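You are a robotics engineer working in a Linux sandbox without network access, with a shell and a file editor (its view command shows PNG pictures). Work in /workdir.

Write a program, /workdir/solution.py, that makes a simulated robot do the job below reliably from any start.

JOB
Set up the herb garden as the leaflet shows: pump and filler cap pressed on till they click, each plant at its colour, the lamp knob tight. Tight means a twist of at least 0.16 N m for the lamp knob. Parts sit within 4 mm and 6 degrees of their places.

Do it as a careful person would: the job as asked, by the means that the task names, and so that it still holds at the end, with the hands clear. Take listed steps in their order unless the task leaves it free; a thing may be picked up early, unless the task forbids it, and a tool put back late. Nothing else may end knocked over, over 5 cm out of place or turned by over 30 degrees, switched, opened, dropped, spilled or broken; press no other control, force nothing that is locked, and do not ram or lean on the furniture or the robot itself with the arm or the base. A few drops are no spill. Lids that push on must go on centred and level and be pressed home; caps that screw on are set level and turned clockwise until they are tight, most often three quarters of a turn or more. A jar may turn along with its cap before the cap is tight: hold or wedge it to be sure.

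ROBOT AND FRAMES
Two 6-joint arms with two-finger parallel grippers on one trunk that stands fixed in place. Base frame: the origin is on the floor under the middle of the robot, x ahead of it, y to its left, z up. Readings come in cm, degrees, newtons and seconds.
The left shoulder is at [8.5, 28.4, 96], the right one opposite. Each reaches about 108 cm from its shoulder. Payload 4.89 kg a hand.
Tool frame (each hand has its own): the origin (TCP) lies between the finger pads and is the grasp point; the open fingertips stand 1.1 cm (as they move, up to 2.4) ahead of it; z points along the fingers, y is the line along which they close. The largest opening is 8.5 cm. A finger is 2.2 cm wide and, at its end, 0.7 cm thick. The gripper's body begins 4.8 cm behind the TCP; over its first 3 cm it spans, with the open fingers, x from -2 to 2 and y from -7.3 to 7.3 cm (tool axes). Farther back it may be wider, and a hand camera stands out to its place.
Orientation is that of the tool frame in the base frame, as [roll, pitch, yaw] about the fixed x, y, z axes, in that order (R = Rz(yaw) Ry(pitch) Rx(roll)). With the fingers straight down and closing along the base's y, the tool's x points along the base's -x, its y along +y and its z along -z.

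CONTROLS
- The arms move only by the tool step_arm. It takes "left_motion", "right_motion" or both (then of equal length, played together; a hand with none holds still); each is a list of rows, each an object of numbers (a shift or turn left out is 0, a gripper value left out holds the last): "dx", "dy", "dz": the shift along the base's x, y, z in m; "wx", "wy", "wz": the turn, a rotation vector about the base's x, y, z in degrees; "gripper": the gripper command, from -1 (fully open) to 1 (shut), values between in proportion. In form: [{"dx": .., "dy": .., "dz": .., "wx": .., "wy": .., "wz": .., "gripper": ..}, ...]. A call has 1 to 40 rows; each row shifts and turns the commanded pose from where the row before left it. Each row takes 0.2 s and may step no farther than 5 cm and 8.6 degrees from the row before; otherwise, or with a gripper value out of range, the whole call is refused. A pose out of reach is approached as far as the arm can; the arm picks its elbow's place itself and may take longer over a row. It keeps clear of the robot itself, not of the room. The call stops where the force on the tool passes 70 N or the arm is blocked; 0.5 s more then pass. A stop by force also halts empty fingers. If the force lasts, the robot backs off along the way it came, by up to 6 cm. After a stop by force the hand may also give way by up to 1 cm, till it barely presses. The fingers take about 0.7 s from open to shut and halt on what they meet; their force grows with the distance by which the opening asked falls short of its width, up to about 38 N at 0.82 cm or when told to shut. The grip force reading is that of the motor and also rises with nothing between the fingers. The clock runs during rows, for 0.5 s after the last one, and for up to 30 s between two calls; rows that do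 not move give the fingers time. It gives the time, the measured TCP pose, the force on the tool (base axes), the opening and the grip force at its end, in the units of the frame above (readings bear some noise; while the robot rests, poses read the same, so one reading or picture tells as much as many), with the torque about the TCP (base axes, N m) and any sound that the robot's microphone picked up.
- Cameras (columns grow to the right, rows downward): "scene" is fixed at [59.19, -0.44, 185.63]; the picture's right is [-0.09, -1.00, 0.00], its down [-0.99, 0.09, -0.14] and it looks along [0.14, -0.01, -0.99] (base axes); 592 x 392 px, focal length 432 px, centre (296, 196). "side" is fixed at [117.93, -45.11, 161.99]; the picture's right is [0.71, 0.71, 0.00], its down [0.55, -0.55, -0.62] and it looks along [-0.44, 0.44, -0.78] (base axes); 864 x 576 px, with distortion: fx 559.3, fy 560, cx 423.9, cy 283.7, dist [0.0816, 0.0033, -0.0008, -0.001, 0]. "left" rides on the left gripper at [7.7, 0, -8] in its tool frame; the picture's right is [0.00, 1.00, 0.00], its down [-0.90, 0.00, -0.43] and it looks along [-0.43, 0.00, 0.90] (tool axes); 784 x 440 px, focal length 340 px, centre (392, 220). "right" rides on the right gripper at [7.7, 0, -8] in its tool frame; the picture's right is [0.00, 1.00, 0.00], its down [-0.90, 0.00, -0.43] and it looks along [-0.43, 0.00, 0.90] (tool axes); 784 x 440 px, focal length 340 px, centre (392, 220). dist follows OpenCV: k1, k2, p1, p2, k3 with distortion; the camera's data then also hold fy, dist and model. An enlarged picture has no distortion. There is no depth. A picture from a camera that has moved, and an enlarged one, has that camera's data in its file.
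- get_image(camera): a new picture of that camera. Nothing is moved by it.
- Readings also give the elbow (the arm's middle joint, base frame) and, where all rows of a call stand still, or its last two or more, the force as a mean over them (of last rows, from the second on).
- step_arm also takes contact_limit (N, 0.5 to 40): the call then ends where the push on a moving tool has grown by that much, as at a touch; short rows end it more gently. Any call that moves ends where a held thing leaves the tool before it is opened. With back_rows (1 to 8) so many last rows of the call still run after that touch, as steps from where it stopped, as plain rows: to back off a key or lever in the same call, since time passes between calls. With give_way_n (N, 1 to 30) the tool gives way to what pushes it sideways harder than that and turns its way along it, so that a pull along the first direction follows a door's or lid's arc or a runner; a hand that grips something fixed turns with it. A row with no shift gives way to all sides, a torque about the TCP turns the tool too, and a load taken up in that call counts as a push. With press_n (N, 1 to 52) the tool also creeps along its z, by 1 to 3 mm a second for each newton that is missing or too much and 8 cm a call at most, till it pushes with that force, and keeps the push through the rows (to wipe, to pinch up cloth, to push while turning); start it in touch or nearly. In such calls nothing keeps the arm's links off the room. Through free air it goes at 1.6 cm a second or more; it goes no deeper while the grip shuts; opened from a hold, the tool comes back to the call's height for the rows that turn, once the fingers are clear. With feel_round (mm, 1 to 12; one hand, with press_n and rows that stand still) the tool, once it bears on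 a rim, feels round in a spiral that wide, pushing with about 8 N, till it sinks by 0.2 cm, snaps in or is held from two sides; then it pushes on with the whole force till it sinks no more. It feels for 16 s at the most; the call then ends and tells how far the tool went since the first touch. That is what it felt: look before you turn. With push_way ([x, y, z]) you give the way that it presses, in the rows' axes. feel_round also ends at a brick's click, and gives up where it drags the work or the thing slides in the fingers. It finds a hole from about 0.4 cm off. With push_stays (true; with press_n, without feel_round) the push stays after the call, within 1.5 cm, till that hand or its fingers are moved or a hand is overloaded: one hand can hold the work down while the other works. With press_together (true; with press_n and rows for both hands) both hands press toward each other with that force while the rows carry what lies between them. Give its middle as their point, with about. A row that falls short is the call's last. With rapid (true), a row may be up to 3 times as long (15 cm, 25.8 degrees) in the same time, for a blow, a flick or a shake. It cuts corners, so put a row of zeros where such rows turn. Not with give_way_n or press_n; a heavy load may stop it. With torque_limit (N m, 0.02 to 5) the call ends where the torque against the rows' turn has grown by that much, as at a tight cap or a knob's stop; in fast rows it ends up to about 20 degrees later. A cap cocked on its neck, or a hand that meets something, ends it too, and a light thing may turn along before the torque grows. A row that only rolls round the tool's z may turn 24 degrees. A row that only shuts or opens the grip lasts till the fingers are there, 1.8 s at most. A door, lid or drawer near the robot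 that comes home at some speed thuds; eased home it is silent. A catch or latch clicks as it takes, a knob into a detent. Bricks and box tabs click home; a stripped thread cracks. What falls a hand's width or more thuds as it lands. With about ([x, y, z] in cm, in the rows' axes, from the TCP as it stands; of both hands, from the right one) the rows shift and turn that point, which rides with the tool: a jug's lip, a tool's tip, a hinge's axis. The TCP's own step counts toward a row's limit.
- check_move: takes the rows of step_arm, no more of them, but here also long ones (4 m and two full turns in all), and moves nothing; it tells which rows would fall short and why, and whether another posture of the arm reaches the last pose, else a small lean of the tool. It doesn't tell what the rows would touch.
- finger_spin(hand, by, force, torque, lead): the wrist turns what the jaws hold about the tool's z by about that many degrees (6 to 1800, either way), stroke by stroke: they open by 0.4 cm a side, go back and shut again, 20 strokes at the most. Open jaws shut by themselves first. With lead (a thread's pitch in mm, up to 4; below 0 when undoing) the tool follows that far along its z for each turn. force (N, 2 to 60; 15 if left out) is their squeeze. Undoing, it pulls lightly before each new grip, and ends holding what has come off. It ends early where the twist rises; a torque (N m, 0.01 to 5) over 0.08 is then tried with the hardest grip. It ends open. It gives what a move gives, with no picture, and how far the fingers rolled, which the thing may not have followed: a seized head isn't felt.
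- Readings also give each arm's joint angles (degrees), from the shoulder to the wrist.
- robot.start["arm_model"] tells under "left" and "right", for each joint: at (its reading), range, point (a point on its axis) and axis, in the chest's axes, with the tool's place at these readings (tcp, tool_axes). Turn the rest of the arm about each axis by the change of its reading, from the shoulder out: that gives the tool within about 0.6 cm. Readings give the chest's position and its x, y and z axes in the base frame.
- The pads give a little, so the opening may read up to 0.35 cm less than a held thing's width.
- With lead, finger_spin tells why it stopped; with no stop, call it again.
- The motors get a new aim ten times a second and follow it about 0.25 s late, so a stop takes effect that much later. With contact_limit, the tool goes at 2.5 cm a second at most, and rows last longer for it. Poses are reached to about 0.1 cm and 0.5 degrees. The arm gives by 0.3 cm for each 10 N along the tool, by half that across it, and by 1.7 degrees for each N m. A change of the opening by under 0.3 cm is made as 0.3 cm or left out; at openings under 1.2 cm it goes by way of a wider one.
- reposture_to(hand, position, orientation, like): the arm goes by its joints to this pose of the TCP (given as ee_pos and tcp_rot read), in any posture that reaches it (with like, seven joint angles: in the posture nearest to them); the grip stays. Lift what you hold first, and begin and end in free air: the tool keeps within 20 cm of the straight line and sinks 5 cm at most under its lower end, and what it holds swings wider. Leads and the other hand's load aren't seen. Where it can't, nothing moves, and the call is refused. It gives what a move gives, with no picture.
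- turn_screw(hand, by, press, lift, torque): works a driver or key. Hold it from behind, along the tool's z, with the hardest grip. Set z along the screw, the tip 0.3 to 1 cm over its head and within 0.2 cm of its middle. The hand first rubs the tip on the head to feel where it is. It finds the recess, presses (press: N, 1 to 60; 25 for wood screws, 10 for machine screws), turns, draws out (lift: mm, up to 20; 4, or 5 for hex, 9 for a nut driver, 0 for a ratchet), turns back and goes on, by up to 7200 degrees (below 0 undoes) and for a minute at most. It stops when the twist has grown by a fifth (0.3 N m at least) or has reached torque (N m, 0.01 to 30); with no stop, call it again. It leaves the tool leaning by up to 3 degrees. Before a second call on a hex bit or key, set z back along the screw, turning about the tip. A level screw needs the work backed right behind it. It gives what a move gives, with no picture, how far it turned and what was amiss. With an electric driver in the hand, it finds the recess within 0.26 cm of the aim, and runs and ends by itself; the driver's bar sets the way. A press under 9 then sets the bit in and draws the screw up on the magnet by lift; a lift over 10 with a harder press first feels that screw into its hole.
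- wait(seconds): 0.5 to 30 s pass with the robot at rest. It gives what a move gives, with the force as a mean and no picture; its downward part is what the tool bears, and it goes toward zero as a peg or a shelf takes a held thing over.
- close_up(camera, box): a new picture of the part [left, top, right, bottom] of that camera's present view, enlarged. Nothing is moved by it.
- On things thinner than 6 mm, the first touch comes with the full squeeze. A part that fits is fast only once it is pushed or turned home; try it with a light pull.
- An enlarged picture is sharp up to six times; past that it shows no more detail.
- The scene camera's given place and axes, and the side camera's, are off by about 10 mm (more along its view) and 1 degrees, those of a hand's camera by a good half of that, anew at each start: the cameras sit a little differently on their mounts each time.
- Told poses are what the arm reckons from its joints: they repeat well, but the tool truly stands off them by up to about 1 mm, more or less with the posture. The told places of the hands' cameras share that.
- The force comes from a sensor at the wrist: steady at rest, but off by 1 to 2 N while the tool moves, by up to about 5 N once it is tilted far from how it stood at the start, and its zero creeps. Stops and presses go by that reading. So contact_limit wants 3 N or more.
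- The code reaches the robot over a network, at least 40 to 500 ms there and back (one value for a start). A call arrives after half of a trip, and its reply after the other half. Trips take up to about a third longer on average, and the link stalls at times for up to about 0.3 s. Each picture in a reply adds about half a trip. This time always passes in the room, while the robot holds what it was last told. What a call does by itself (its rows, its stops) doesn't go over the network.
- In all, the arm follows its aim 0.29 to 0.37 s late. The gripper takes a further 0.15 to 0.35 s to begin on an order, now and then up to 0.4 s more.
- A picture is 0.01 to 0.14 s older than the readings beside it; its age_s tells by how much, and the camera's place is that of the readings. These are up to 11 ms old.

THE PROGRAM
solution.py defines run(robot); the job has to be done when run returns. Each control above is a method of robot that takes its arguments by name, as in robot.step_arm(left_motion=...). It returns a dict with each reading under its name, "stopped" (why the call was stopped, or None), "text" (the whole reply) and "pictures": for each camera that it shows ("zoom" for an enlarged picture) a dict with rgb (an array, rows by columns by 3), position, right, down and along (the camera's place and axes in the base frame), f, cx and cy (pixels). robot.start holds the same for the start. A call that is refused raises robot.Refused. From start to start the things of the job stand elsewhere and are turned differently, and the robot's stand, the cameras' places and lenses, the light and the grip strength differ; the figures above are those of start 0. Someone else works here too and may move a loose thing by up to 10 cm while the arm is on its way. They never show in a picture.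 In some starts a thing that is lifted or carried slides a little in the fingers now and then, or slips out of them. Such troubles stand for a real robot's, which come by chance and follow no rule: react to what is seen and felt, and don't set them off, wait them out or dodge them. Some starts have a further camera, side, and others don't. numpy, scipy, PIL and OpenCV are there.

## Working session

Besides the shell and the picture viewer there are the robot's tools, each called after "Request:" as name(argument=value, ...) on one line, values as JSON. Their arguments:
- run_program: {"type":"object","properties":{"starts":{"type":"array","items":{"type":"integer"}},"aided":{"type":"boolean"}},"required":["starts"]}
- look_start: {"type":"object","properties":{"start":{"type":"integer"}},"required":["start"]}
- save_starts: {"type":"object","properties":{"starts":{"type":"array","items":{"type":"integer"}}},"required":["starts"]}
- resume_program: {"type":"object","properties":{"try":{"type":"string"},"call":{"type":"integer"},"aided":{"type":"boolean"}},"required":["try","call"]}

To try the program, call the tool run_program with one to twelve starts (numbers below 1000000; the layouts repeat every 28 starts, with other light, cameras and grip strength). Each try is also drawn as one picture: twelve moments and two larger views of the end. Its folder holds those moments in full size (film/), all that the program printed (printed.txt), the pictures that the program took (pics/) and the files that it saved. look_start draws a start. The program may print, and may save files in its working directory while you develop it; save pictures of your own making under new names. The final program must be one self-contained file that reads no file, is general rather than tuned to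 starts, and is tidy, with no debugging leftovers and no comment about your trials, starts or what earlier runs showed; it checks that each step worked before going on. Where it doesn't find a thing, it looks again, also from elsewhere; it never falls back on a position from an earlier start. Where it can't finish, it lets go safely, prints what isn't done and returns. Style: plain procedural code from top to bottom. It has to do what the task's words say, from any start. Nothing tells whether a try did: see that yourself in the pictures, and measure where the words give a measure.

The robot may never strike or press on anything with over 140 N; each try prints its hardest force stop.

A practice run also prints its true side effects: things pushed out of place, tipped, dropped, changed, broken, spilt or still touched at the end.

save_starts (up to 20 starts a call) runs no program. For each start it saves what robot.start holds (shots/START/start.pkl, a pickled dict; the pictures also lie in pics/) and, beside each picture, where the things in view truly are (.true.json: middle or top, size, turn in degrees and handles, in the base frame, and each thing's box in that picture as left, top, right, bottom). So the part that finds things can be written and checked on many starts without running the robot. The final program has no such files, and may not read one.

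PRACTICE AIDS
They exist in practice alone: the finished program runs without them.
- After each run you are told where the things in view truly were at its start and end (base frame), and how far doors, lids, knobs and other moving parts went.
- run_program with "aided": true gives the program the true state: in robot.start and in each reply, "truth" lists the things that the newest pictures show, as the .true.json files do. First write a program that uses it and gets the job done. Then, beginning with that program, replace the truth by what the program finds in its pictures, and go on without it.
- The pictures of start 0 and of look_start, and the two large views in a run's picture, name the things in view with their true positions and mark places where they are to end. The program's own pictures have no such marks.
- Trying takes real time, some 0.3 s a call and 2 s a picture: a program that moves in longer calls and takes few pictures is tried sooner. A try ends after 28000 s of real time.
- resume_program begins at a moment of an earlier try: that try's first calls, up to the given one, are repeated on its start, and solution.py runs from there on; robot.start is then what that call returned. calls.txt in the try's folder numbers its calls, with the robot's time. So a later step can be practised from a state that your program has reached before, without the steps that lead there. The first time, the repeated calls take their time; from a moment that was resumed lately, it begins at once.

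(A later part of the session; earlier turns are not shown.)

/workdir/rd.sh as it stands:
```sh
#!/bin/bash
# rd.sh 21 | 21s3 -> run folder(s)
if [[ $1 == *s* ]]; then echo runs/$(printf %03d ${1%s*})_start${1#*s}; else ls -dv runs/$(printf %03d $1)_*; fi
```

```bash
cd /workdir && cat src/e_handle.py
```

```text
# ---------------------------------------------------------------- handling parts

# How a part is gripped: where along its x; the yaws of the hand with the part's width there; the height of the
# fingertips on it; how far behind the tips the pads bear; the spare opening; and the hand's leans that will do.
GRIPS = {
    "pump": (0, {0: 3.6}, 1.3, 1.0, 1.4, (0, 5, 10, 15, 20, 25, 30)),
    "deck": (0, {-45: 2.9, -15: 2.9, 15: 2.9, 45: 2.9}, 0.8, 0.6, 1.6, (0, 4, 8, 12, 16, 20)),
    "cap": (0, {0: 3.65}, 0.2, 0.55, 1.4, (0, 5, 10, 15, 20, 25)),
    "basket": (0, {0: 3.6}, FLANGE + 0.15, 0.35, 1.0, (0, 5, 10)),
    "basil": (-0.1, dict.fromkeys(range(-60, 61, 15), 2.2), 4.55, 0.6, 2.4, (30, 24, 18)),
    "rosemary": (0, {0: 2.2}, 4.55, 0.6, 2.0, (0, 6, 12, 18, 24, 30)),
    "seed plug": (0, {0: 2.2}, 4.55, 0.6, 2.0, (0, 6, 12, 18, 24, 30)),
    "dome": (0, {0: 4.3}, 1.7, 1.0, 1.2, (0, 6, 12, 18, 24, 30)),
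    "post": (0, {0: 2.0, 90: 1.4, -18: 2.0, 18: 2.0, 72: 1.4, 108: 1.4}, 13.0, 1.1, 2.4, range(25, 61, 5)),
    "lamp": (-3.2, {0: 2.6}, 0.25, 0.6, 2.0, (0, 5, 10, 15)),
    "knob": (0, {0: 2.75}, 0.3, 0.55, 1.4, (0, 6, 12, 18, 24, 30)),
}
WIDE = ("deck", "lamp")
FASTENED = ("pump", "cap", "knob")

# Where along its axis a part that has fallen over can be gripped.
HOLDS = {"pump": (2.0,), "cap": (0.35, 1.1), "basket": (4.35, 2.0), "basil": (4.5,), "rosemary": (4.5,),
         "seed plug": (4.5,), "dome": (1.7,), "post": (13.0,), "knob": (0.35, 1.05)}


def alike(pose, period):
    return [pose @ upright((0, 0, 0), yaw) for yaw in range(0, 360, period)]


def fitting(name, goal):
    """The poses in which the part sits in its place as well as in this one."""
    return alike(goal, PERIODS[name] if name in KEYED else 15)


def goal_on(carrier, place):
    return upright(things[carrier][:3, 3], yaw_of(things[carrier])) @ place


def best_of(hand, poses, balls, names, floor, rise):
    """The cost and the index of the best of these tool poses. The hand also needs room up to the rise above it."""
    costs = np.full(len(poses), np.inf)
    for index, pose in enumerate(poses):
        if pose[2, 2] > -0.4 or abs(pose[2, 1]) > 0.35 or abs(heading(pose)) > 140:
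            continue
        ways = [pose, shifted(pose, rise / 2 * Z), shifted(pose, rise * Z), backed(pose, 2), backed(pose, 5)]
        spare = min(slack(hand, way) for way in (pose, ways[2], shifted(pose, pose[:3, 2] * (-6, -6, 0))))
        gap = clearance(hand, ways, balls, names, floor).min() if spare > 0.2 else -1
        if gap > 0.05:
            costs[index] = 1.5 / min(gap, 2.0) + 0.5 / min(spare, 2.0) + abs(heading(pose)) / 200
            costs[index] += abs(heading(pose) - heading(tool(hand))) / 400 + 10 * abs(pose[2, 1])
    return costs.min(), int(np.argmin(costs))


def grips(name, goal):
    """The ways to grip a part that is to go to the goal: each a cost, the tool's pose in the part's frame, a width."""
    x, widths, height, bearing, _, leans = GRIPS[kind(name)]
    if name == "knob" and goal[2, 3] > TABLE_HEIGHT + SHOULDER:
        leans = (0,)
    elif fallen(things[name]):
        bearings = (0.9, 0.5, 0.15, -0.2) if name == "post" else (0.9, 0.5, 0.15)
        return [(2 * (0.9 - bearing) + abs(abs(lean) % 90 - 45) / 30 + rank,
                 backed(pointing(up * Z, yaw, lean), fingertip(width) - bearing), width)
                for lean in range(-165, 180, 15) for yaw, width in widths.items() if yaw % 90 == 0
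                for rank, up in enumerate(HOLDS.get(kind(name), ())) for bearing in bearings]
    # Leaned far, the hand takes the post lower down, or its foot would lie outside the camera's picture.
    ups = [min(height + bearing * np.cos(lean) + 1.1 * np.sin(lean), 8.2 / max(np.sin(lean), 0.1))
           for lean in np.radians(leans)]
    # A post that is taken askew turns its block a little, so that is a last resort.
    return [(abs(lean - leans[0]) / 15 + abs(yaw) / 30 + 20 * (name == "post" and yaw % 90 > 0),
             backed(pointing((x, 0, up), yaw, lean), fingertip(width) - bearing), width)
            for lean, up in zip(leans, ups) for yaw, width in widths.items()]


def picks(hand, name, goal):
    """The grips with which the hand can take the part where it is: each a cost, grip, tool pose and width."""
    found, others = [], others_than(name)
    starts = alike(things[name], 45 if kind(name) == "basil" and fallen(things[name]) else PERIODS.get(kind(name), 15))
    for cost, grip, width in grips(name, goal):
        poses, balls = [pose @ grip for pose in starts], hand_balls(width + GRIPS[kind(name)][4])
        more, index = best_of(hand, poses, balls, others, floor_of(name), max(sunk.get(name, 0), 0) + 1.5)
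        if more < np.inf:
            found.append((cost + more, grip, poses[index], width))
    return sorted(found, key=lambda entry: entry[0])


def choose_grip(hand, name, goal, depth, options=None):
    """The best of the picks, if any, with which the hand can bring the part to the goal: tool pose, width, opening."""
    best, least = None, np.inf
    for cost, grip, pose, width in picks(hand, name, goal) if options is None else options:
        # The lamp may droop in the fingers, and it then takes more reach to hold it level.
        if cost + 1 < least and (name != "lamp" or slack(hand, goal @ grip) > 3):
            opening, places = width + GRIPS[kind(name)][4], [place @ grip for place in fitting(name, goal)]
            balls, floor = hand_balls(opening), goal[2, 3] + depth
            cost += best_of(hand, places, balls, others_than(name), floor, max(depth, 0) + 2)[0]
            if cost < least:
                best, least = (pose, width, opening), cost
    return best


def hands_for(name):
    """Both hands, first the one on the part's side."""
    return sorted(SIDES, key=lambda hand: -SIDES[hand] * things[name][1, 3])


def choose_hand(name, goal, depth):
    """A hand, if any, that can take the part and bring it to the goal."""
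    return next((hand for hand in hands_for(name) if choose_grip(hand, name, goal, depth)), None)


def see(hand, name):
    """Take a picture and measure the thing and what it stands on. Gives how far it is from where it was thought."""
    before = things[name]
    view = look_around(hand)
    for other in carriers(name) if now.pop("just found", None) != name else []:
        view = find(hand, other, view)
    return distance(before, things[name])


def take_hold(hand, name, goal, depth):
    """Look at the part from just above, go down to it and shut the fingers on it. Gives the grip and width."""
    settled = False
    for _ in range(5):
        choice = choose_grip(hand, name, goal, depth)
        if not choice:
            raise Trouble(f"the {hand} hand has no room or reach to grip the {name}")
        pose, width, opening = choice
        above = raised(hand, backed(pose, 8), 0)
        if settled and distance(tool(hand), above) < 3:
            break
        if abs(now[hand + "_width"] - opening) > 0.3:
            set_opening(hand, opening)
        travel(hand, above)
        settled = see(hand, name) < 1.5
    travel(hand, backed(pose, 5), rest=0)
    if move(hand, [pose], stride=0.3, rest=2, contact_limit=7)["stopped"]:
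        raise Trouble(f"the fingers met something on their way down to the {name}")
    set_opening(hand, width - 0.45 if kind(name) == "dome" else 0)
    if abs(now[hand + "_width"] - width) > (1.3 if kind(name) == "basil" or fallen(things[name]) else 0.35):
        set_opening(hand, opening)
        raise Trouble(f"the fingers did not close on the {name}")
    grip = inverse(tool(hand)) @ things[name]
    if name not in WIDE:
        # The pads bring a slim part to their middle and line it up.
        grip = frame(grip[:3, 3] * (1, 0, 1), np.degrees(np.arctan2(grip[0, 2], grip[2, 2])) * Y)
        grip = grip @ frame(turn=90 * Z * (name == "post" and width < 1.7))
    return grip, width


def pick_up(hand, name, goal, depth):
    grip, width = take_hold(hand, name, goal, depth)
    held[hand] = {"name": name, "grip": grip, "first grip": grip, "width": min(width, now[hand + "_width"]),
                  "origin": (stands_on.pop(name, None), things.pop(name), sunk.get(name, 0))}
    move(hand, [shifted(tool(hand), (max(sunk.pop(name, 0), 0) + 1.2) * Z)], stride=0.8)


def part_pose(hand):
    return tool(hand) @ held[hand]["grip"]


def measure_grip(hand, view):
    """See how the part sits in the fingers: it may have slid or turned along the pads. A dome shows too faintly."""
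    name, across, pads = held[hand]["name"], tool(hand)[:3, 1], carry(tool(hand), 1.5 * Z)
    if kind(name) == "dome" or fallen(part_pose(hand)):
        return
    look, spin, taken = LOOKS[kind(name)], [Z] * (name in WIDE), tool(hand) @ held[hand]["first grip"]
    pose, share = fit([view], look, taken, [X, Y] + [Z] * (name == "knob"), spin, leeway=0.4)
    tries = []
    # The camera looks along the post, so its foot may seem in place even when it has slid far.
    if share < 0.75 or distance(pose, taken) > 0.2 or name == "post":
        tries = [(pose, [X, Y], 0.08), (part_pose(hand), [X, Y, Z], 0.12)]
        tries += [(turned(shifted(taken, -drop * Z), pitch * across, pads), [X, Y, Z], 0.12)
                  for drop in np.arange(0, 3.7 if name == "post" else 1.3, 0.6) for pitch in (-6, 0, 6)]
    for start, shifts, handicap in tries:
        slid, more = fit([view], look, start, shifts, [X, Y] + spin, leeway=0.4, pivot=pads)
        way, lean = carry(slid @ inverse(taken), pads) - pads, (slid - taken)[:3, 2]
        possible = abs(way @ across) < 0.5 and abs(lean @ across) < 0.14 and (name in ("knob", "post") or way[2] < 0.3)
        more -= handicap + max(np.linalg.norm(lean) - 0.15, 0)
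        if possible and more > share:
            pose, share = slid, more
    if share > 0.5:
        held[hand]["grip"] = inverse(tool(hand)) @ pose


def tool_for(hand, goal, depth):
    """The best tool pose that has the held part at the goal."""
    name = held[hand]["name"]
    poses = [pose @ inverse(held[hand]["grip"]) for pose in fitting(name, goal)]
    cost, index = best_of(hand, [shifted(pose, 0.5 * Z) for pose in poses], hand_balls(now[hand + "_width"] + 1),
                          things, goal[2, 3] + depth, max(depth, 0) + 0.5)
    if cost == np.inf:
        raise Trouble(f"there is no room or reach to set the {name} in its place")
    return poses[index]


def hover(hand, carrier, place, depth, height):
    """Hold the part this high over its place and measure both. Gives the tool pose that has the part in its place."""
    for _ in range(4):
        above = raised(hand, shifted(tool_for(hand, goal_on(carrier, place), depth), height * Z), 0)
        before = goal_on(carrier, place)
        travel(hand, above)
        view = picture(hand)
        measure_grip(hand, view)
        if held[hand]["name"] in KEYED or carrier == "lamp" and locate(view, carrier, 1):
            break
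        find(hand, carriers(carrier)[0], view)
        if distance(tool(hand), above) < 1 and distance(before, goal_on(carrier, place)) < 1:
            break
    goal = tool_for(hand, goal_on(carrier, place), depth)
    if distance(tool(hand), shifted(goal, height * Z)) > 3:
        travel(hand, raised(hand, shifted(goal, height * Z), 0))
    return goal


def lower(hand, goal, height, force=4):
    """Come down on the goal from this height till the part touches. Gives how much too high it then stands."""
    move(hand, [shifted(goal, height * Z)], stride=1.5, rest=2)
    way = [shifted(goal, (height - 0.1) * Z), shifted(goal, -0.7 * Z)]
    if not move(hand, way, stride=max(0.12, height / 32), contact_limit=force)["stopped"]:
        raise Trouble("it met nothing at its place")
    return tool(hand)[2, 3] - goal[2, 3]


def lower_in(hand, goal, height):
    """Lower the part into a hole. The post's foot would stick if it were dragged over a rim, so it taps round."""
    if held[hand]["name"] != "post" or height < 3:
        return lower(hand, goal, height)
    for ahead, aside in sorted(itertools.product(range(-3, 4), range(-1, 2)), key=np.linalg.norm):
        high = lower(hand, shifted(goal, 0.35 * (ahead * np.cross(goal[:3, 1], Z) + aside * goal[:3, 1])), height, 8)
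        if high < height - 1.5:
            return high
        move(hand, [shifted(tool(hand), 0.8 * Z)])
    raise Trouble("it did not go in")


def press(hand, force, **options):
    """Push the part down with this force, then ease off."""
    play(hand, [{}] * 10, press_n=force, push_way=[0, 0, -1], **options)
    move(hand, [shifted(tool(hand), 0.025 * force * Z)], stride=0.3)


def feel_in(hand, goal, allowed):
    """Feel round on a rim for the way in. The part may end no more than so much too high."""
    press(hand, 9, feel_round=4)
    if tool(hand)[2, 3] - goal[2, 3] > allowed:
        raise Trouble("it did not go in")


def let_go(hand):
    """Open the fingers and draw the hand back."""
    name = held.pop(hand)["name"]
    set_opening(hand, min(now[hand + "_width"], max(GRIPS[kind(name)][1].values())) + GRIPS[kind(name)][4])
    move(hand, [backed(tool(hand), 3), raised(hand, backed(tool(hand), 8), 0)], stride=1.5, rest=2)


def set_down(hand, carrier, pose, depth):
    """Set the held part down at this pose: on the table, or so deep in the carrier."""
    name = held[hand]["name"]
    travel(hand, raised(hand, shifted(tool_for(hand, pose, depth), (max(depth, 0) + 2.5) * Z), 0))
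    measure_grip(hand, picture(hand))
    goal = tool_for(hand, pose, depth)
    if lower_in(hand, goal, max(depth, 0) + 1.2) > 0.6 * depth > 1:
        feel_in(hand, goal, 0.6 * depth)
    put_on(name, carrier, pose, depth)
    let_go(hand)


def push_clear(name):
    """Push a part that lies too near other things for a grip along the table into the open, with shut fingers."""
    middle, others, options = middle_of(name, things[name]) * (1, 1, 0), others_than(name), []
    body = outline(name, things[name]) - middle
    for way in disc(1, 0)[::2]:
        line = [middle + (TABLE_HEIGHT + 0.5) * Z + way * step for step in np.arange((body @ way).min() - 2, 8)]
        room = clearance(None, [frame(point + way * 3) for point in line], np.array([(0, 0, 0.5, 0)]), others)
        for hand, yaw, lean in itertools.product(hands_for(name), range(-120, 121, 15), (0, 20, 40)):
            poses = [backed(pointing(point + 0.02 * lean * Z, yaw, lean), fingertip(0)) for point in line]
            if room.min() > 0.8 and line[-1][0] > table["front"] + 8 and min(slack(hand, pose) for pose in poses) > 1:
                gap = clearance(hand, poses + [backed(poses[0], 8)], hand_balls(0), others).min()
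                options += [(min(room[-1], 9) + 4 * min(gap, 1) - lean / 20, hand, poses)] * bool(gap > 0.2)
    if name in stands_on or not options:
        raise Trouble(f"there is no room to grip the {name}")
    _, hand, poses = max(options, key=lambda option: option[0])
    set_opening(hand, 0)
    travel(hand, backed(poses[0], 8))
    move(hand, [poses[0], poses[-1]], stride=0.5, contact_limit=5)
    move(hand, [backed(tool(hand), 8)], stride=1.5)
    things[name] = shifted(things[name], (poses[-1] - poses[3])[:3, 3])
    raise Lost("it was pushed into the open")


def make_ready(name, goal, depth):
    """Move a part that cannot go straight to the goal to a free spot of the table: nearer, or turned more upright."""
    start = (stands_on.get(name), things[name], sunk.get(name, 0))
    options = {hand: picks(hand, name, upright(TABLE_HEIGHT * Z)) for hand in hands_for(name)}
    spots = [upright((x, y, TABLE_HEIGHT)) for x, y in np.random.uniform((table["front"] + 6, -40), (95, 40), (250, 2))]
    gaps = clearance(None, spots, np.array([(0, 0, 1, 0)]), others_than(name))
    costs = [60 / np.clip(gap, 0.1, 12) + np.hypot(spot[0, 3] - 65, spot[1, 3]) / 10 for spot, gap in zip(spots, gaps)]
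    spots = [spots[index] for index in np.argsort(costs)[:30]]
    ways = [(spot, goal, depth) for spot in spots if name != "post"]
    if fallen(things[name]):
        ways += [(turned(pose, yaw * Z, middle_of(name, pose)), *((goal, depth) if name == "post" else (spot, 0)))
                 for spot in spots[:12] for pose in resting(name, spot[:3, 3]) if 40 < tilt_of(pose) < 140
                 for yaw in range(0, 360, 45)]
    for pose, onward, onward_depth in ways:
        low = TABLE_HEIGHT - pose[2, 3]
        hand = next((hand for hand in options if choose_grip(hand, name, pose, low, options[hand])), None)
        put_on(name, None, pose, low)
        leads_on = hand and choose_hand(name, onward, onward_depth)
        put_on(name, *start)
        if leads_on:
            pick_up(hand, name, pose, low)
            return set_down(hand, None, pose, low)
    push_clear(name)


def preview(hand, name, carrier, place):
    """Measure a part's place with the empty hand, since the camera will not see it once the part is in the hand."""
    for _ in range(3):
        before = goal_on(carrier, place)
        choice = name == "lamp" and choose_grip(hand, name, before, 0)
        if choice:
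            travel(hand, raised(hand, shifted(before @ inverse(things[name]) @ choice[0], Z), 0))
        else:
            look_at(hand, things["tank"][:3, 3] + TANK_TOP * Z, 26)
        view = find(hand, carriers(carrier)[0], picture(hand))
        if choice:
            things["post"] = fit([view], LOOKS["post"], things["post"], [X, Y], floor=before[2, 3] - 3)[0]
        if distance(before, goal_on(carrier, place)) < 1:
            return


def fetch(name, carrier, place, depth):
    """Pick the part up with a hand that can bring it to its place, and give that hand."""
    for _ in range(4):
        hand = choose_hand(name, goal_on(carrier, place), depth)
        if hand:
            break
        make_ready(name, goal_on(carrier, place), depth)
    else:
        raise Trouble(f"no hand can bring the {name} to its place")
    if name in KEYED:
        set_opening(hand, max(GRIPS[name][1].values()) + GRIPS[name][4])
        preview(hand, name, carrier, place)
    pick_up(hand, name, goal_on(carrier, place), depth)
    return hand


def recover(hand, name, homes):
    """Find a part that has left the fingers or is not where it was."""
    if hand in held:
        homes = homes + [held[hand]["origin"]]
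        things[name] = part_pose(hand)
        let_go(hand)
    spot = np.r_[middle_of(name, things[name])[:2], TABLE_HEIGHT]
    put_on(name, None, upright(spot), 0)
    set_opening(hand, WIDE_OPEN)
    if find_fallen(hand, name, spot, homes):
        return
    for view in lookouts():
        pose = search_table(view, name, 3)
        if pose is not None and find_fallen("left" if pose[1, 3] > 0 else "right", name, middle_of(name, pose), homes):
            return
    put_on(name, None, upright(spot), 0)
    raise Trouble("it was not found again")


def sits(hand, name):
    """Whether the part is seen where it has been put. A clear dome shows faintly, and may need more than one look."""
    for yaw in (40, -40, 0):
        view = picture(hand)
        locate(view, carriers(name)[0], 1)
        goal = things[name]
        if kind(name) != "dome":
            return locate(view, name, 1.5) and distance(goal, things[name]) < 0.9
        if fit([view_of(view, name)], LOOKS["dome"], goal, [X, Y], floor=floor_of(name), leeway=0.3)[1] > 0.35:
            return True
        look_at(hand, goal[:3, 3], 22, yaw)
    return False


def install(name, carrier, place, depth, height, seat):
    """Bring a part to its place on the carrier, seat it, and see that it sits there."""
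    lost, seated = False, name not in FASTENED
    for attempt in range(8):
        try:
            if lost:
                recover(now["hand"], name, [(carrier, goal_on(carrier, place), depth)])
                lost = False
                if seated and distance(things[name], goal_on(carrier, place)) < 0.6 and tilt_of(things[name]) < 6:
                    return put_on(name, carrier, goal_on(carrier, place), depth)
                seated = name not in FASTENED
            elif attempt:
                move(now["hand"], [raised(now["hand"], tool(now["hand"]), tool(now["hand"])[2, 3] + 3)], stride=1.0)
                if held:
                    measure_grip(now["hand"], picture(now["hand"]))
                if held and attempt % 2 == 0:
                    set_down(now["hand"], *held[now["hand"]]["origin"])
            hand = now["hand"] if held else fetch(name, carrier, place, depth)
            seat(hand, hover(hand, carrier, place, depth, height), depth)
            seated = True
            put_on(name, carrier, goal_on(carrier, place), depth)
            let_go(hand)
            if sits(hand, name) or name == "deck":
                return
            raise Lost("it is not seen at its place")
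        except Trouble as trouble:
            lost = lost or isinstance(trouble, Lost)
            print(f"{name}: {trouble}")
    raise Trouble(f"the {name} could not be put in its place")
```

```bash
cd /workdir && cat src/f_steps.py; cat t45.py; cat ev.py; cat cs.py
```

```text
# ---------------------------------------------------------------- the steps

KNOB_TORQUE, PITCH_MM = 0.25, 1


def click_on(hand, goal, _):
    """Press the part on till it clicks."""
    clicks = now["clicks"]
    high = lower(hand, goal, 2.0, 6)
    if high < 0.5:
        press(hand, 32)
    if now["clicks"] == clicks:
        press(hand, 38, feel_round=4)
    if now["clicks"] == clicks:
        raise Trouble("it did not click")


def set_in(hand, goal, depth):
    """Lower the part into its place. Where it comes down on the rim, feel round for the way in."""
    if lower_in(hand, goal, depth + 0.6) > 0.4:
        feel_in(hand, goal, min(0.9, 0.7 * depth))


def fit_pump():
    install("pump", "tank", frame(SEAT_TOP * Z), 0, 9.5, click_on)


def fit_deck():
    place = frame(LEDGE * Z)
    for _ in range(3):
        install("deck", "tank", place, 0, 2.8, lambda hand, goal, _: set_in(hand, goal, TANK_TOP - LEDGE))
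        things["deck"], share = fit([picture(now["hand"])], LOOKS["deck"], things["deck"], [X, Y, Z], [X, Y, Z])
        if share > 0.8 and tilt_of(things["deck"]) < 0.8 and abs(things["deck"][2, 3] - TABLE_HEIGHT - LEDGE) < 0.25:
            break
    else:
        raise Trouble("the deck does not lie flat in the tank")
    # From here on the tank is measured by the deck's rings.
    del things["pump"], stands_on["pump"], stands_on["deck"]
    things["deck"] = upright((*things["deck"][:2, 3], TABLE_HEIGHT + LEDGE), yaw_of(things["deck"]))
    put_on("tank", "deck", things["deck"] @ inverse(place), 0)


def reach_to_stud(hand, tank):
    """The hand's spare reach where it holds the knob straight over the post of a tank that stands there."""
    return slack(hand, pointing(carry(tank, (SOCKET_X, 0, SOCKET_FLOOR + STUD_TOP + 4)), 0, 0))


def free_spot():
    """The best free place to which the tank can slide, so that a hand reaches straight down onto its post."""
    start, balls, others = things["tank"], part_balls("tank", np.eye(4)), others_than("deck")
    spots = [upright((x, y, TABLE_HEIGHT), yaw) for x in np.arange(table["front"] + 8, start[0, 3] + 1, 1.0)
             for y in start[1, 3] + np.arange(-8, 8.1, 1.0) for yaw in (-8, 0, 8)]
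    spots = [spot for spot in spots if max(reach_to_stud(hand, spot) for hand in SIDES) > 1]
    costs = [3 * (reach_to_stud("right", spot) < 1) + 4 / np.clip(gap, 0.1, 3) + distance(start, spot) / 10
             + abs(yaw_of(spot)) / 20 for spot, gap in zip(spots, clearance(None, spots, balls, others))]
    need = min(0.5, clearance(None, [start], balls, others)[0] - 0.1)
    for index in np.argsort(costs)[:200]:
        for corner in (start, shifted(start, -5 * X), shifted(spots[index], 8 * X)):
            if clearance(None, between(start, [corner, spots[index]], 1, 2), balls, others).min() > need:
                return corner, spots[index]
    raise Trouble("there is no room to bring the tank within reach")


def pull_tank():
    """Slide the tank nearer by the deck's neck: the knob can only be turned from straight above."""
    for _ in range(4):
        if max(reach_to_stud(hand, things["tank"]) for hand in SIDES) > 0.3:
            return
        try:
            goal = free_spot()[1] @ frame(LEDGE * Z)
            hand = choose_hand("deck", goal, 0) or now["hand"]
            grip, width = take_hold(hand, "deck", goal, 0)
            way = [pose @ frame(LEDGE * Z) @ inverse(grip) for pose in free_spot()]
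            held[hand] = {"name": "deck", "grip": grip, "width": width}
            move(hand, way, stride=0.5, swing=1.5, contact_limit=15)
        except Trouble as trouble:
            print(f"tank: {trouble}")
        hand = now["hand"]
        if held:
            relocate("deck", upright((*part_pose(hand)[:2, 3], TABLE_HEIGHT + LEDGE), yaw_of(part_pose(hand))))
            let_go(hand)
        see(hand, "deck")
    raise Trouble("the tank could not be brought within reach")


def fit_cap():
    install("cap", "deck", frame(CAP_FOOT * Z), 0, 3.5, click_on)


def fit_baskets():
    for number, ((x, y), _) in enumerate(RINGS, 1):
        install(f"basket {number}", "deck", frame((x, y, DECK_TOP - FLANGE)), FLANGE, FLANGE + 2, set_in)


def fit_plants():
    depth = BASKET_TOP - PLUG_FOOT
    for plant, colour in (("basil", "purple"), ("rosemary", "green"), ("seed plug", "orange")):
        baskets = [f"basket {number}" for number, ring in enumerate(RINGS, 1) if ring[1] == colour]
        for number, basket in enumerate(baskets, 1):
            install(f"{plant} {number}", basket, frame(PLUG_FOOT * Z), depth, depth + 1.5, set_in)


def fit_domes():
    for number, ((x, y), _) in enumerate([ring for ring in RINGS if ring[1] == "orange"], 1):
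        install(f"dome {number}", "deck", frame((x, y, DECK_TOP)), 0, 4, lambda hand, goal, _: set_in(hand, goal, 2.0))


def fit_post():
    yaw = (yaw_of(things["block"]) + 45) % 90 - 45
    look_at("right", things["block"][:3, 3] + 8 * Z, 30, yaw)
    view = find("right", "block", picture("right"))
    poses = [things["block"] @ upright(HOLDER_FLOOR * Z, yaw) for yaw in (0, 90)]
    shares = [fit([view], LOOKS["post"], pose, [X, Y], floor=floor_of("post"), leeway=0.3)[1] for pose in poses]
    things["post"] = poses[int(np.argmax(shares))]
    depth = TANK_TOP - SOCKET_FLOOR
    install("post", "tank", frame((SOCKET_X, 0, SOCKET_FLOOR)), depth, depth + 3.5, set_in)


def fit_lamp():
    install("lamp", "post", frame(SHOULDER * Z), 0, 4.0, lambda hand, goal, _: set_in(hand, goal, STUD_TOP - SHOULDER))


def screw_on(hand, goal, _):
    """Set the knob on the stud and turn it till it is down and stays put under the full twist."""
    grip, unloaded = held[hand]["grip"], now[hand + "_wrist_force"][2]
    lower(hand, goal, 1.8)
    for options in ({}, {"feel_round": 3}):
        press(hand, 7, **options)
        if tool(hand)[2, 3] - goal[2, 3] < 0.82:
            break
    else:
        # A light pull tells whether the thread has taken it all the same.
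        move(hand, [shifted(tool(hand), 0.9 * Z)], stride=0.2, rest=4)
        if now[hand + "_wrist_force"][2] > unloaded - 2:
            raise Trouble("it did not go onto the stud")
        press(hand, 7)
    knob, stops = part_pose(hand), 0
    for count in range(12):
        reply = command("finger_spin", hand=hand, by=720, force=20, torque=KNOB_TORQUE, lead=PITCH_MM)
        seen, share = fit([picture(hand)], LOOKS["knob"], knob, [X, Y, Z])
        if share < 0.5 and count == 0:
            raise Lost("it came off the stud")
        knob = seen if share >= 0.5 else part_pose(hand)
        down = knob[2, 3] - (goal @ grip)[2, 3] < 0.3
        stops = stops + 1 if down and "torque asked" in str(reply["stopped"]) else 0
        now["tight"] = stops >= 2 and reply["fingers rolled"] < 20
        if now["tight"]:
            return
        move(hand, [upright(knob[:3, 3], yaw_of(goal @ grip)) @ inverse(grip)], stride=0.3, rest=2)


def fit_knob():
    install("knob", "lamp", frame(HUB_TOP * Z), 0, 5.0, screw_on)
    if not now["tight"]:
        raise Trouble("the knob did not get tight")


def withdraw(hand):
    """Put back what the hand still holds and park it. Failing that, lower the load till it touches, and let go."""
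    try:
        if hand in held:
            set_down(hand, *held[hand]["origin"])
        park(hand)
    except Trouble as trouble:
        print(f"{hand} hand: {trouble}")
        if held.pop(hand, None):
            move(hand, [shifted(tool(hand), (TABLE_HEIGHT - tool(hand)[2, 3]) * Z)], stride=0.4, contact_limit=5)
            set_opening(hand, now[hand + "_width"] + 1.5)
        move(hand, [raised(hand, backed(tool(hand), 8), 0)], stride=1.5)


STEPS = [("finding the parts", survey), ("the pump", fit_pump), ("the deck", fit_deck),
         ("bringing the tank within reach", pull_tank), ("the filler cap", fit_cap), ("the baskets", fit_baskets),
         ("the plants", fit_plants), ("the domes", fit_domes), ("the post", fit_post), ("the lamp", fit_lamp),
         ("the knob", fit_knob)]


def run(robot):
    for known in (now, things, stands_on, sunk, held, gains, mounts, levels, table):
        known.clear()
    now.update(robot.start, robot=robot, hand="right", clicks=0)
    for index, (_, step) in enumerate(STEPS):
        try:
            step()
        except Exception as trouble:  # Whatever went wrong, the hand still has to let go and get clear.
            print(f"Stopped: {trouble}. Not done: {', '.join(what for what, _ in STEPS[index:])}.")
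            break
    else:
        print("The herb garden is set up.")
    withdraw(now["hand"])
exec(open('cs.py').read())
import time
def pick_up(h,n,p,d): print('   via',h,p[:3,3].round(1),round(tilt_of(p)))
def set_down(*a): pass
def set_opening(*a): pass
def travel(h,p): pass
def play(*a,**k): return {'stopped':None}
def move(h,g,**k):
    if len(g)>1 or 'press_n' in k: print('   push',h,[p[:3,3].round(1) for p in g],'y%.0f l%.0f'%(heading(g[0]),180-tilt_of(g[0])),k)
    return {'stopped':True}
def plan(run,call):
    c,views=case(run,call); name=c['name']; r=pickle.load(open('ev.pkl','rb')).get((run,call))
    if r is None:
        R=load(run); st=pickle.loads(R[min(k for k in R if k>c['ids'][-1])]['state']) if max(R)>c['ids'][-1] else pickle.loads(pickle.load(open(rdir(run)+'/saved.pkl','rb'))['end'][1])
        r=(0,st['stands_on'].get(name),st['things'][name],st['sunk'].get(name,0))
    put_on(name,*r[1:]); car,goal,depth=c['homes'][0]; t=time.time()
    print(run,call,name,r[1],middle_of(name,r[2]).round(1),'t%.0f'%tilt_of(r[2]),'picks',[len(picks(h,name,goal)) for h in SIDES],'direct',choose_hand(name,goal,depth))
    if not choose_hand(name,goal,depth):
        try: make_ready(name,goal,depth)
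        except Trouble as e: print('  ',e,'%.0fs'%(time.time()-t))
    _c.clear()
if __name__=='__main__':
    for a in sys.argv[1].split(','): plan(a.split(':')[0],int(a.split(':')[1]))
"""ev.py tag [kinds] [only=run:call,...] : re-run the guesses of logged drops"""
import os; os.environ['OMP_NUM_THREADS']=os.environ['OPENBLAS_NUM_THREADS']='1'
exec(open('cs.py').read()); cv2.setNumThreads(1)
import re,time
from multiprocessing import Pool
def jobs():
    out=[]
    for d in sorted(glob.glob('runs/05[7-9]_*')+glob.glob('runs/06*')+glob.glob('runs/027_*')+glob.glob('runs/030_*')):
        if not os.path.exists(d+'/cases.pkl'): continue
        run=str(int(d[5:8]))+'s'+d.split('start')[1]; first=None
        for l in open(d+'/log.txt'):
            m=re.match(r'\[(\d+) \d+\] (DROP|PRINT) ([a-z ]*[a-z])( \d)?(?: row|: it slipped|: it was pushed)',l)
            if m: first=m.group(3)
            m=re.match(r'\[(\d+) \d+\] GUESS \d+s ([\d.]+) (.*?) ([-\d.]+) ([-\d.]+) ([-\d.]+) t(\d+)',l)
            if m and first: out.append((run,int(m.group(1)),first,float(m.group(2)),np.array(m.groups()[3:6],float))); first=None
    return out
def one(j):
    run,call,k,m0,p0=j; c,views=case(run,call); name=c['name']; t=time.time()
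    r=sorted(guesses(views,name,c['spot'],c['homes']),key=lambda e:-e[0]); _c.clear()
    if not r: return j,None
    m,car,p,d=r[0]; mid=middle_of(name,p); other=next((e[0] for e in r if np.linalg.norm(middle_of(name,e[2])-mid)>2.5),0)
    w={'basil':'basil','rosemary':'rosem','seed plug':'seed','basket':'basket','dome':'dome','deck':'deck'}.get(k,'?')
    tr=[x for x in c['truth'] if w in x['name']]; tr=min(tr,key=lambda x:np.linalg.norm(np.subtract(x['centre'],mid)[:2]),default=None)
    ts='' if not tr else 'true d%.1f t%d'%(np.linalg.norm(np.subtract(tr['centre'],mid)[:2]),tr['tilt'])
    print('%s:%d %s was %.2f now %.2f (next %.2f) %s %s t%.0f moved %.1f %s %.0fs'%(run,call,k,m0,m,other,car,mid.round(1),tilt_of(p),np.linalg.norm(mid-p0),ts,time.time()-t),flush=True)
    return j,r[0]
if __name__=='__main__':
    J=jobs(); a=sys.argv[2]
    J=[j for j in J if (('%s:%d'%j[:2]) in a.split(',') if ':' in a else j[2] in a.split(','))]
    with Pool(2) as p: R=p.map(one,J,1)
    old=pickle.load(open('ev.pkl','rb')) if os.path.exists('ev.pkl') else {}
    old.update({j[:2]:r for j,r in R}); pickle.dump(old,open('ev.pkl','wb'))
exec(open('show.py').read().split("if __name__")[0])
import types
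_st=pickle.load(open('shots/0/start.pkl','rb'))
def rdir(run): r,s=run.split('s'); return 'runs/%03d_start%s'%(int(r),s)
def case(run,call):
    """views and state of the guess made at this call"""
    R=load(run); cs=[pickle.loads(x) for x in pickle.load(open(rdir(run)+'/cases.pkl','rb'))]
    c=min(cs,key=lambda c:abs(c['ids'][-1]-call)); s=pickle.load(open(rdir(run)+'/saved.pkl','rb'))
    now.update({k:v for k,v in _st.items() if k!='pictures'},robot=types.SimpleNamespace(start=dict(_st,arm_model=s['model'])),hand='right')
    views=[dict(restore(R[i]),id=i) for i in c['ids']]
    for k,v in c['state'].items(): globals()[k].clear(); globals()[k].update(v)
    return c,views
def crop(v,point,items=(),half=14,size=380,mask=False):
    x,y=project(v,np.array(point,float)); r=half*v['f']/np.linalg.norm(eye(v)-point); k=max(1,int(round(size/2/r)))
    im=cv2.copyMakeBorder(overlay(v,items,k,mask),1500,1500,1500,1500,cv2.BORDER_CONSTANT); x,y=np.clip([x*k+1500,y*k+1500],r*k+1,np.array(im.shape[1::-1])-r*k-2).astype(int); r=int(r*k)
    return cv2.resize(im[y-r:y+r,x-r:x+r],(size,size),interpolation=cv2.INTER_AREA)
```

```bash
cd /workdir; for f in runs/*/printed.txt; do if grep -q "slipped" $f; then r=$(echo $f | cut -c6-8); if [ $((10#$r)) -lt 57 ]; then echo "$f: $(grep slipped $f | cut -c1-60 | tr '\n' ';')"; fi; fi; done | head -60
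```

```text
runs/021_start3/printed.txt: knob: the part slipped out of the fingers;
runs/023_start7/printed.txt: deck: the part slipped out of the fingers;
runs/023_start9/printed.txt: dome 2: the part slipped out of the fingers;
runs/032_start1/printed.txt: basket 1: it slipped out of the fingers;
runs/032_start9/printed.txt: basket 6: it slipped out of the fingers;
runs/033_start30/printed.txt: basket 4: it slipped out of the fingers;
runs/034_start32/printed.txt: lamp: it slipped out of the fingers;
runs/034_start35/printed.txt: basket 1: it slipped out of the fingers;basket 1: it slipped out of the fingers;
runs/035_start16/printed.txt: pump: it slipped out of the fingers;
runs/035_start17/printed.txt: deck: it slipped out of the fingers;basket 4: it slipped out of the fingers;
runs/036_start22/printed.txt: pump: it slipped out of the fingers;
runs/036_start25/printed.txt: deck: it slipped out of the fingers;
runs/043_start104/printed.txt: basket 6: it slipped out of the fingers;
runs/044_start57/printed.txt: rosemary 2: it slipped out of the fingers;
runs/044_start58/printed.txt: basil 2: it slipped out of the fingers;
runs/044_start62/printed.txt: basket 3: it slipped out of the fingers;
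runs/045_start65/printed.txt: pump: it slipped out of the fingers;pump: it slipped out of the fingers;
runs/047_start132/printed.txt: lamp: it slipped out of the fingers;
runs/047_start75/printed.txt: basil 2: it slipped out of the fingers;
runs/048_start132/printed.txt: seed plug 2: it slipped out of the fingers;
runs/055_start100/printed.txt: pump: it slipped out of the fingers;
runs/055_start101/printed.txt: basil 2: it slipped out of the fingers;
runs/055_start138/printed.txt: deck: it slipped out of the fingers;
```

```bash
cd /workdir && cat exp_d1.py; cat exp_d2.py; cat dev.py | head -150; cat lg.sh sm.sh
```

```text
_run2 = run
def run(robot):
    global KEEP
    KEEP = True
    r = np.random.RandomState(int(abs(robot.start['right_ee_pos'][0] * 1000 + robot.start['left_ee_pos'][1] * 77)) % 99991 + SEED)
    for k in KINDS:
        n = {'basket': 6, 'basil': 2, 'rosemary': 2, 'seed plug': 2, 'dome': 2}.get(k)
        DROPS[k + (' %d' % r.randint(1, n + 1) if n else '')] = r.uniform(0.1, 0.95)
    _run2(robot)
_recover = recover; _tries = {}
def recover(hand, name, homes):
    _tries[name] = _tries.get(name, 0) + 1
    if _tries[name] > 4 or _tries.get((name, 'no')): raise Trouble('enough')
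    try: return _recover(hand, name, homes)
    except Trouble as e:
        if 'not found again' in str(e): _tries[name, 'no'] = 1
        raise
SEED=1; KINDS=['pump','deck','cap']

_run2 = run
def run(robot):
    global KEEP
    KEEP = True
    r = np.random.RandomState(int(abs(robot.start['right_ee_pos'][0] * 1000 + robot.start['left_ee_pos'][1] * 77)) % 99991 + SEED)
    for k in KINDS:
        n = {'basket': 6, 'basil': 2, 'rosemary': 2, 'seed plug': 2, 'dome': 2}.get(k)
        DROPS[k + (' %d' % r.randint(1, n + 1) if n else '')] = r.uniform(0.1, 0.95)
    _run2(robot)
_recover = recover; _tries = {}
def recover(hand, name, homes):
    _tries[name] = _tries.get(name, 0) + 1
    if _tries[name] > 4 or _tries.get((name, 'no')): raise Trouble('enough')
    try: return _recover(hand, name, homes)
    except Trouble as e:
        if 'not found again' in str(e): _tries[name, 'no'] = 1
        raise
SEED=2; KINDS=['basket','basket','basket','basil','rosemary','seed plug','dome','post','lamp','knob']
_install2 = install
def install(name, carrier, *a):
    if kind(carrier) == 'basket' and stands_on.get(carrier) != 'deck': return
    return _install2(name, carrier, *a)


# ================================================================ DEV HOOKS
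import pickle, time, traceback, base64, zlib
_truth = []
_log = open('log.txt', 'w'); _t0 = time.time(); _n = [0]; _pics = []; _drawn = {}
STATE = ('things', 'stands_on', 'sunk', 'held', 'gains', 'mounts', 'levels', 'table')
_quiet = [0]
def log(*a):
    if _quiet[0]: return
    _print('[%d %.0f]' % (_n[0], time.time() - _t0), *a, file=_log); _log.flush()
def r_(v, k=2): return ' '.join(('%.' + str(k) + 'f') % x for x in np.ravel(v))
def P_(p): return '(%s y%.1f t%.1f)' % (r_(p[:3, 3]), yaw_of(p), tilt_of(p))
class Counted:
    def __init__(s, robot): s.r = robot; s.start = robot.start; s.Refused = robot.Refused
    def __getattr__(s, name):
        def call(**kw):
            try: r = getattr(s.r, name)(**kw)
            except s.r.Refused as e:
                log('REFUSED', name, e); raise
            _n[0] += 1
            if name == 'get_image':
                for t in r.get('truth') or []:
                    if not any(k['name'] == t['name'] and np.linalg.norm(np.subtract(k['centre'], t['centre'])) < 0.6 for k in _truth):
                        _truth.append(t); log('    TRUTH', t['name'], t['centre'], t['yaw'], 'tilt', t['tilt'])
            if name not in ('get_image', 'close_up'):
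                h = kw.get('hand') or ('left' if 'left_motion' in kw else 'right')
                opts = {k: v for k, v in kw.items() if not k.endswith('motion') and k != 'push_way'}
                T = frame(r[h + '_ee_pos']); T[:3, :3] = Rotation.from_euler('xyz', r[h + '_tcp_rot'], degrees=True).as_matrix()
                extra = [l for l in r['text'].split('\n') if l and not l.startswith(('left_', 'right_', 'chest', 't:')) and 'joints allow' not in l]
                log('  .', name if name != 'step_arm' else len(kw.get(h + '_motion')), h[0], r_(T[:3, 3]), 'y%.1f l%.1f' % (heading(T), 180 - tilt_of(T)), 'F', r_(r[h + '_wrist_force'], 1), 'M', r_(r[h + '_wrist_torque']), 'w', r[h + '_width'], opts or '', ' / '.join(extra))
            return r
        return call
def _wrap(name, after):
    f = globals()[name]
    def g(*a, **k):
        r = f(*a, **k); after(r, *a, **k); return r
    globals()[name] = g
def _key(look): return next((k for k, v in LOOKS.items() if v is look), None) or next((kind(h['name']) for h in held.values()), '?')
def _after_view(v, camera, shown):
    v['id'] = _n[0]
    _pics.append(dict(id=_n[0], camera=camera, jpg=cv2.imencode('.png', np.asarray(shown['rgb']))[1], shown={k: x for k, x in shown.items() if k != 'rgb'},
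                      now={k: x for k, x in now.items() if k.startswith(('left_', 'right_'))}, state=pickle.dumps({k: globals()[k] for k in STATE}), drawn=_drawn.setdefault(_n[0], [])))
def _after_fit(r, views, look, pose, *a, **k):
    log('    fit', _key(look), _score.pop() if _score else '', P_(r[0]), 'q%.2f' % r[1], 'd', r_(r[0][:3, 3] - pose[:3, 3]))
    _drawn[views[0]['id']].append((_key(look), r[0], k.get('floor', a[2] if len(a) > 2 else 0)))
_depth = [0]; _score = []; _search = search
def search(view, look, poses, reach, *a, **k):
    _depth[0] += 1; r = _search(view, look, poses, reach, *a, **k); _depth[0] -= 1
    if not _depth[0]:
        _score[:] = ['s%.2f' % r[0][0]]
        if reach[0] > 5 or r[0][0] < LEAST_SCORES.get(_key(look), 0.35): log('    SEARCH', _key(look), 'reach', reach[0], _score.pop(), P_(r[0][1]))
    return r
_wrap('make_view', _after_view); _wrap('fit', _after_fit)
_wrap('lower', lambda r, *a, **k: log('  lower: high by %.2f' % r))
_wrap('install', lambda r, name, *a, **k: (log('INSTALLED', name, r_(now.pop('off', [0,0,0,2]))), checkpoint(name)))
_wrap('measure_grip', lambda r, h, v: log('  grip', r_(held[h]['grip'][:3, 3]), 'part', P_(part_pose(h))))
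_wrap('take_hold', lambda r, h, name, *a, **k: log('  HOLD', name, r_(tool(h)[:3, 3]), 'y%.0f l%.0f' % (heading(tool(h)), 180 - tilt_of(tool(h))), 'slack %.1f' % slack(h, tool(h)), 'w', now[h + '_width']))
_relocate = relocate
def relocate(name, pose):
    if distance(things[name], pose) > 2 and 'right' in mounts and _n[0] > 44 and name != 'deck' and 'find_fallen' not in [f.name for f in traceback.extract_stack()]: log('MOVED', name, r_(things[name][:2, 3], 1), '->', r_(pose[:2, 3], 1))
    _relocate(name, pose)
_play = play
def play(hand, rows, **options):
    name = held[hand]['name'] if hand in held else None
    if name in DROPS and len(rows) > 7 and not options and 'origin' in held[hand] and max(abs(r.get('dx', 0)) + abs(r.get('dy', 0)) + abs(r.get('dz', 0)) for r in rows) > 0.015:
        k = int(DROPS.pop(name) * (len(rows) - 3)); log('DROP', name, 'row', k, 'of', len(rows))
        rows = rows[:k + 2]; rows[max(k - 2, 0)]['gripper'] = float(np.clip(1 - 2 * (now[hand + '_width'] + 0.9) / 8.5, -1, 1))
        command('step_arm', **{hand + '_motion': rows}); raise Lost('dropped for practice')
    return _play(hand, rows, **options)
_wrap('find_fallen', lambda r, h, name, *a: log('FALLEN', name, r, stands_on.get(name), 'mid', r_(middle_of(name, things[name]), 1), 'tilt %.0f' % tilt_of(things[name]), 'floor %.1f' % floor_of(name)))
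_guesses = guesses; _cases = []
def guesses(views, name, spot, homes):
    _cases.append(pickle.dumps(dict(ids=[v['id'] for v in views], name=name, spot=spot, homes=homes, state={k: globals()[k] for k in STATE}, truth=_truth[-8:])))
    _quiet[0] = 1; t = time.time()
    try: r = sorted(_guesses(views, name, spot, homes), key=lambda e: -e[0])
    finally: _quiet[0] = 0
    log('GUESS', '%.0fs' % (time.time() - t), ' | '.join('%.2f %s %s t%.0f' % (m, c, r_(middle_of(name, p), 1), tilt_of(p)) for m, c, p, d in r[:3]))
    return r
_install = install
def install(name, *a):
    try: return _install(name, *a)
    except Trouble as e:
        if not KEEP or name in KEYED or name in FASTENED: raise
        log('PRINT gave up', name)
        if held: set_down(now['hand'], *held[now['hand']]['origin'])
KEEP = bool(DROPS)
_print = print
def print(*a): log('PRINT', *a); _print(*a)
_saved = {}; _resumed = []
def checkpoint(label):
    _saved[label] = (_n[0], pickle.dumps({k: globals()[k] for k in STATE}))
    log('=====', label, 'call', _n[0], 't', now.get('t'))
def _step(index, step):
    def g():
        if _resumed:
            for k, v in pickle.loads(_resumed.pop()).items(): globals()[k].update(v)
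        checkpoint(index)
        try: step()
        except Exception: log(traceback.format_exc()[-600:]); raise
    return g
_run = run
def run(robot):
    first = 0; _truth.extend(robot.start.get('truth') or [])
    if RESUME:
        first, _n[0], state, model = pickle.loads(zlib.decompress(base64.b64decode(RESUME)))
        for k, v in pickle.loads(state).items(): globals()[k].update(v)
        _resumed.append(state)
        robot.start.setdefault('arm_model', model); now.update(clicks=0, hand='right')
    _saved['model'] = robot.start['arm_model']
    try:
        if 'experiment' in globals():
            now.update(robot.start, robot=Counted(robot)); experiment()
        else:
            STEPS[:] = [(w, _step(i, s)) for i, (w, s) in enumerate(STEPS)]
            STEPS[:] = [s for i, s in enumerate(STEPS) if i not in SKIP and (first if isinstance(first, int) else 0) <= i < (LAST or 99)]
            _run(Counted(robot))
    except Exception:
        log(traceback.format_exc()); _print(traceback.format_exc()[-200:])
    checkpoint('end')
    pickle.dump(_saved, open('saved.pkl', 'wb')); pickle.dump(_cases, open('cases.pkl', 'wb')); pickle.dump(_pics, open('views.pkl', 'wb'))

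_sits = sits
def sits(hand, name):
    g = things[name]; r = _sits(hand, name)
    now['off'] = np.r_[(inverse(g) @ things[name])[:3, 3], r]
    return r
#!/bin/bash
# lg.sh RUN from to : log lines between call numbers
awk -v a=$2 -v b=$3 '{ if (match($0,/^\[[0-9]+/)) n=substr($0,2,RLENGTH-1)+0; if (n>=a && n<=b) print }' $(./rd.sh $1)/log.txt | sed -e 's/^\[\([0-9]*\) [0-9]*\] */\1 /' -e 's/ 74.00 / /' -e 's/ y0.0 t0.0)/)/' -e 's/ t0.0)/)/' -e 's/stopped in row/STOP/' -e 's/ hand): the force on the tool changed by/)/' | cut -c1-${4:-150}
#!/bin/bash
# sm.sh RUN... : short summary of a run
for d in $(for r in "$@"; do ./rd.sh $r; done); do echo "== $d"
python3 - $d/log.txt <<'PY'
import sys,re
L=open(sys.argv[1]).read().split('\n'); out=[]; high=''; q=''; hold=''; last=''
for l in L:
    m=re.match(r'\[(\d+) (\d+)\] *(.*)',l)
    if not m:
        if l.strip() and 'Error' in l or 'Trouble' in l or 'Slipped' in l: out.append('\n  !! '+l[:200])
        continue
    n,t,s=m.groups()
    if s.startswith('lower'): high+=s.split()[-1]+','
    elif s.startswith('fit'): q=re.search(r' q([\d.]+)',s).group(1)
    elif s.startswith('MOVED') or 'crack' in s or 'STOP' in s.upper() and 'as was asked' not in s and 'twist at' not in s and 'it sank and bears' not in s: out.append('\n  %s %s\n '%(n,s[:60] if s[0]=='M' else s[:30]+'..'+s[-110:]))
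    elif s.startswith('HOLD'): hold=' '.join(s.split()[-6:-4])
    elif s.startswith('INSTALLED'):
        w=s.split(); v=[float(x) for x in w[-4:]]
        o=(v[0]**2+v[1]**2)**.5; hs=[float(x) for x in high[:-1].split(',') if x]; odd=len(hs)!=1 or not -.15<hs[0]<.3 and not (w[1]=='knob' and .45<hs[0]<.8) or o>.45 or not v[3]
        out.append('%s@%s h%s q%s o%.1f%s;'%(w[1][:4]+(w[-5] if len(w)>6 else ''),n,high[:-1],q[1:] if q[0]=='0' else q,o,'' if v[3] else ' NOTSEEN') if odd else '.'); high=''
    elif s.startswith(('PRINT','REFUSED','GUESS','DROP')) or s.startswith('TRUTH') and int(s.split()[-1])>20: out.append('\n  %s %s'%(n,s[:85])) if s!=last else 0; last=s
    elif s.startswith('===== end'): out.append('\n  '+s+' real '+t)
print(' '.join(out))
PY
done
```

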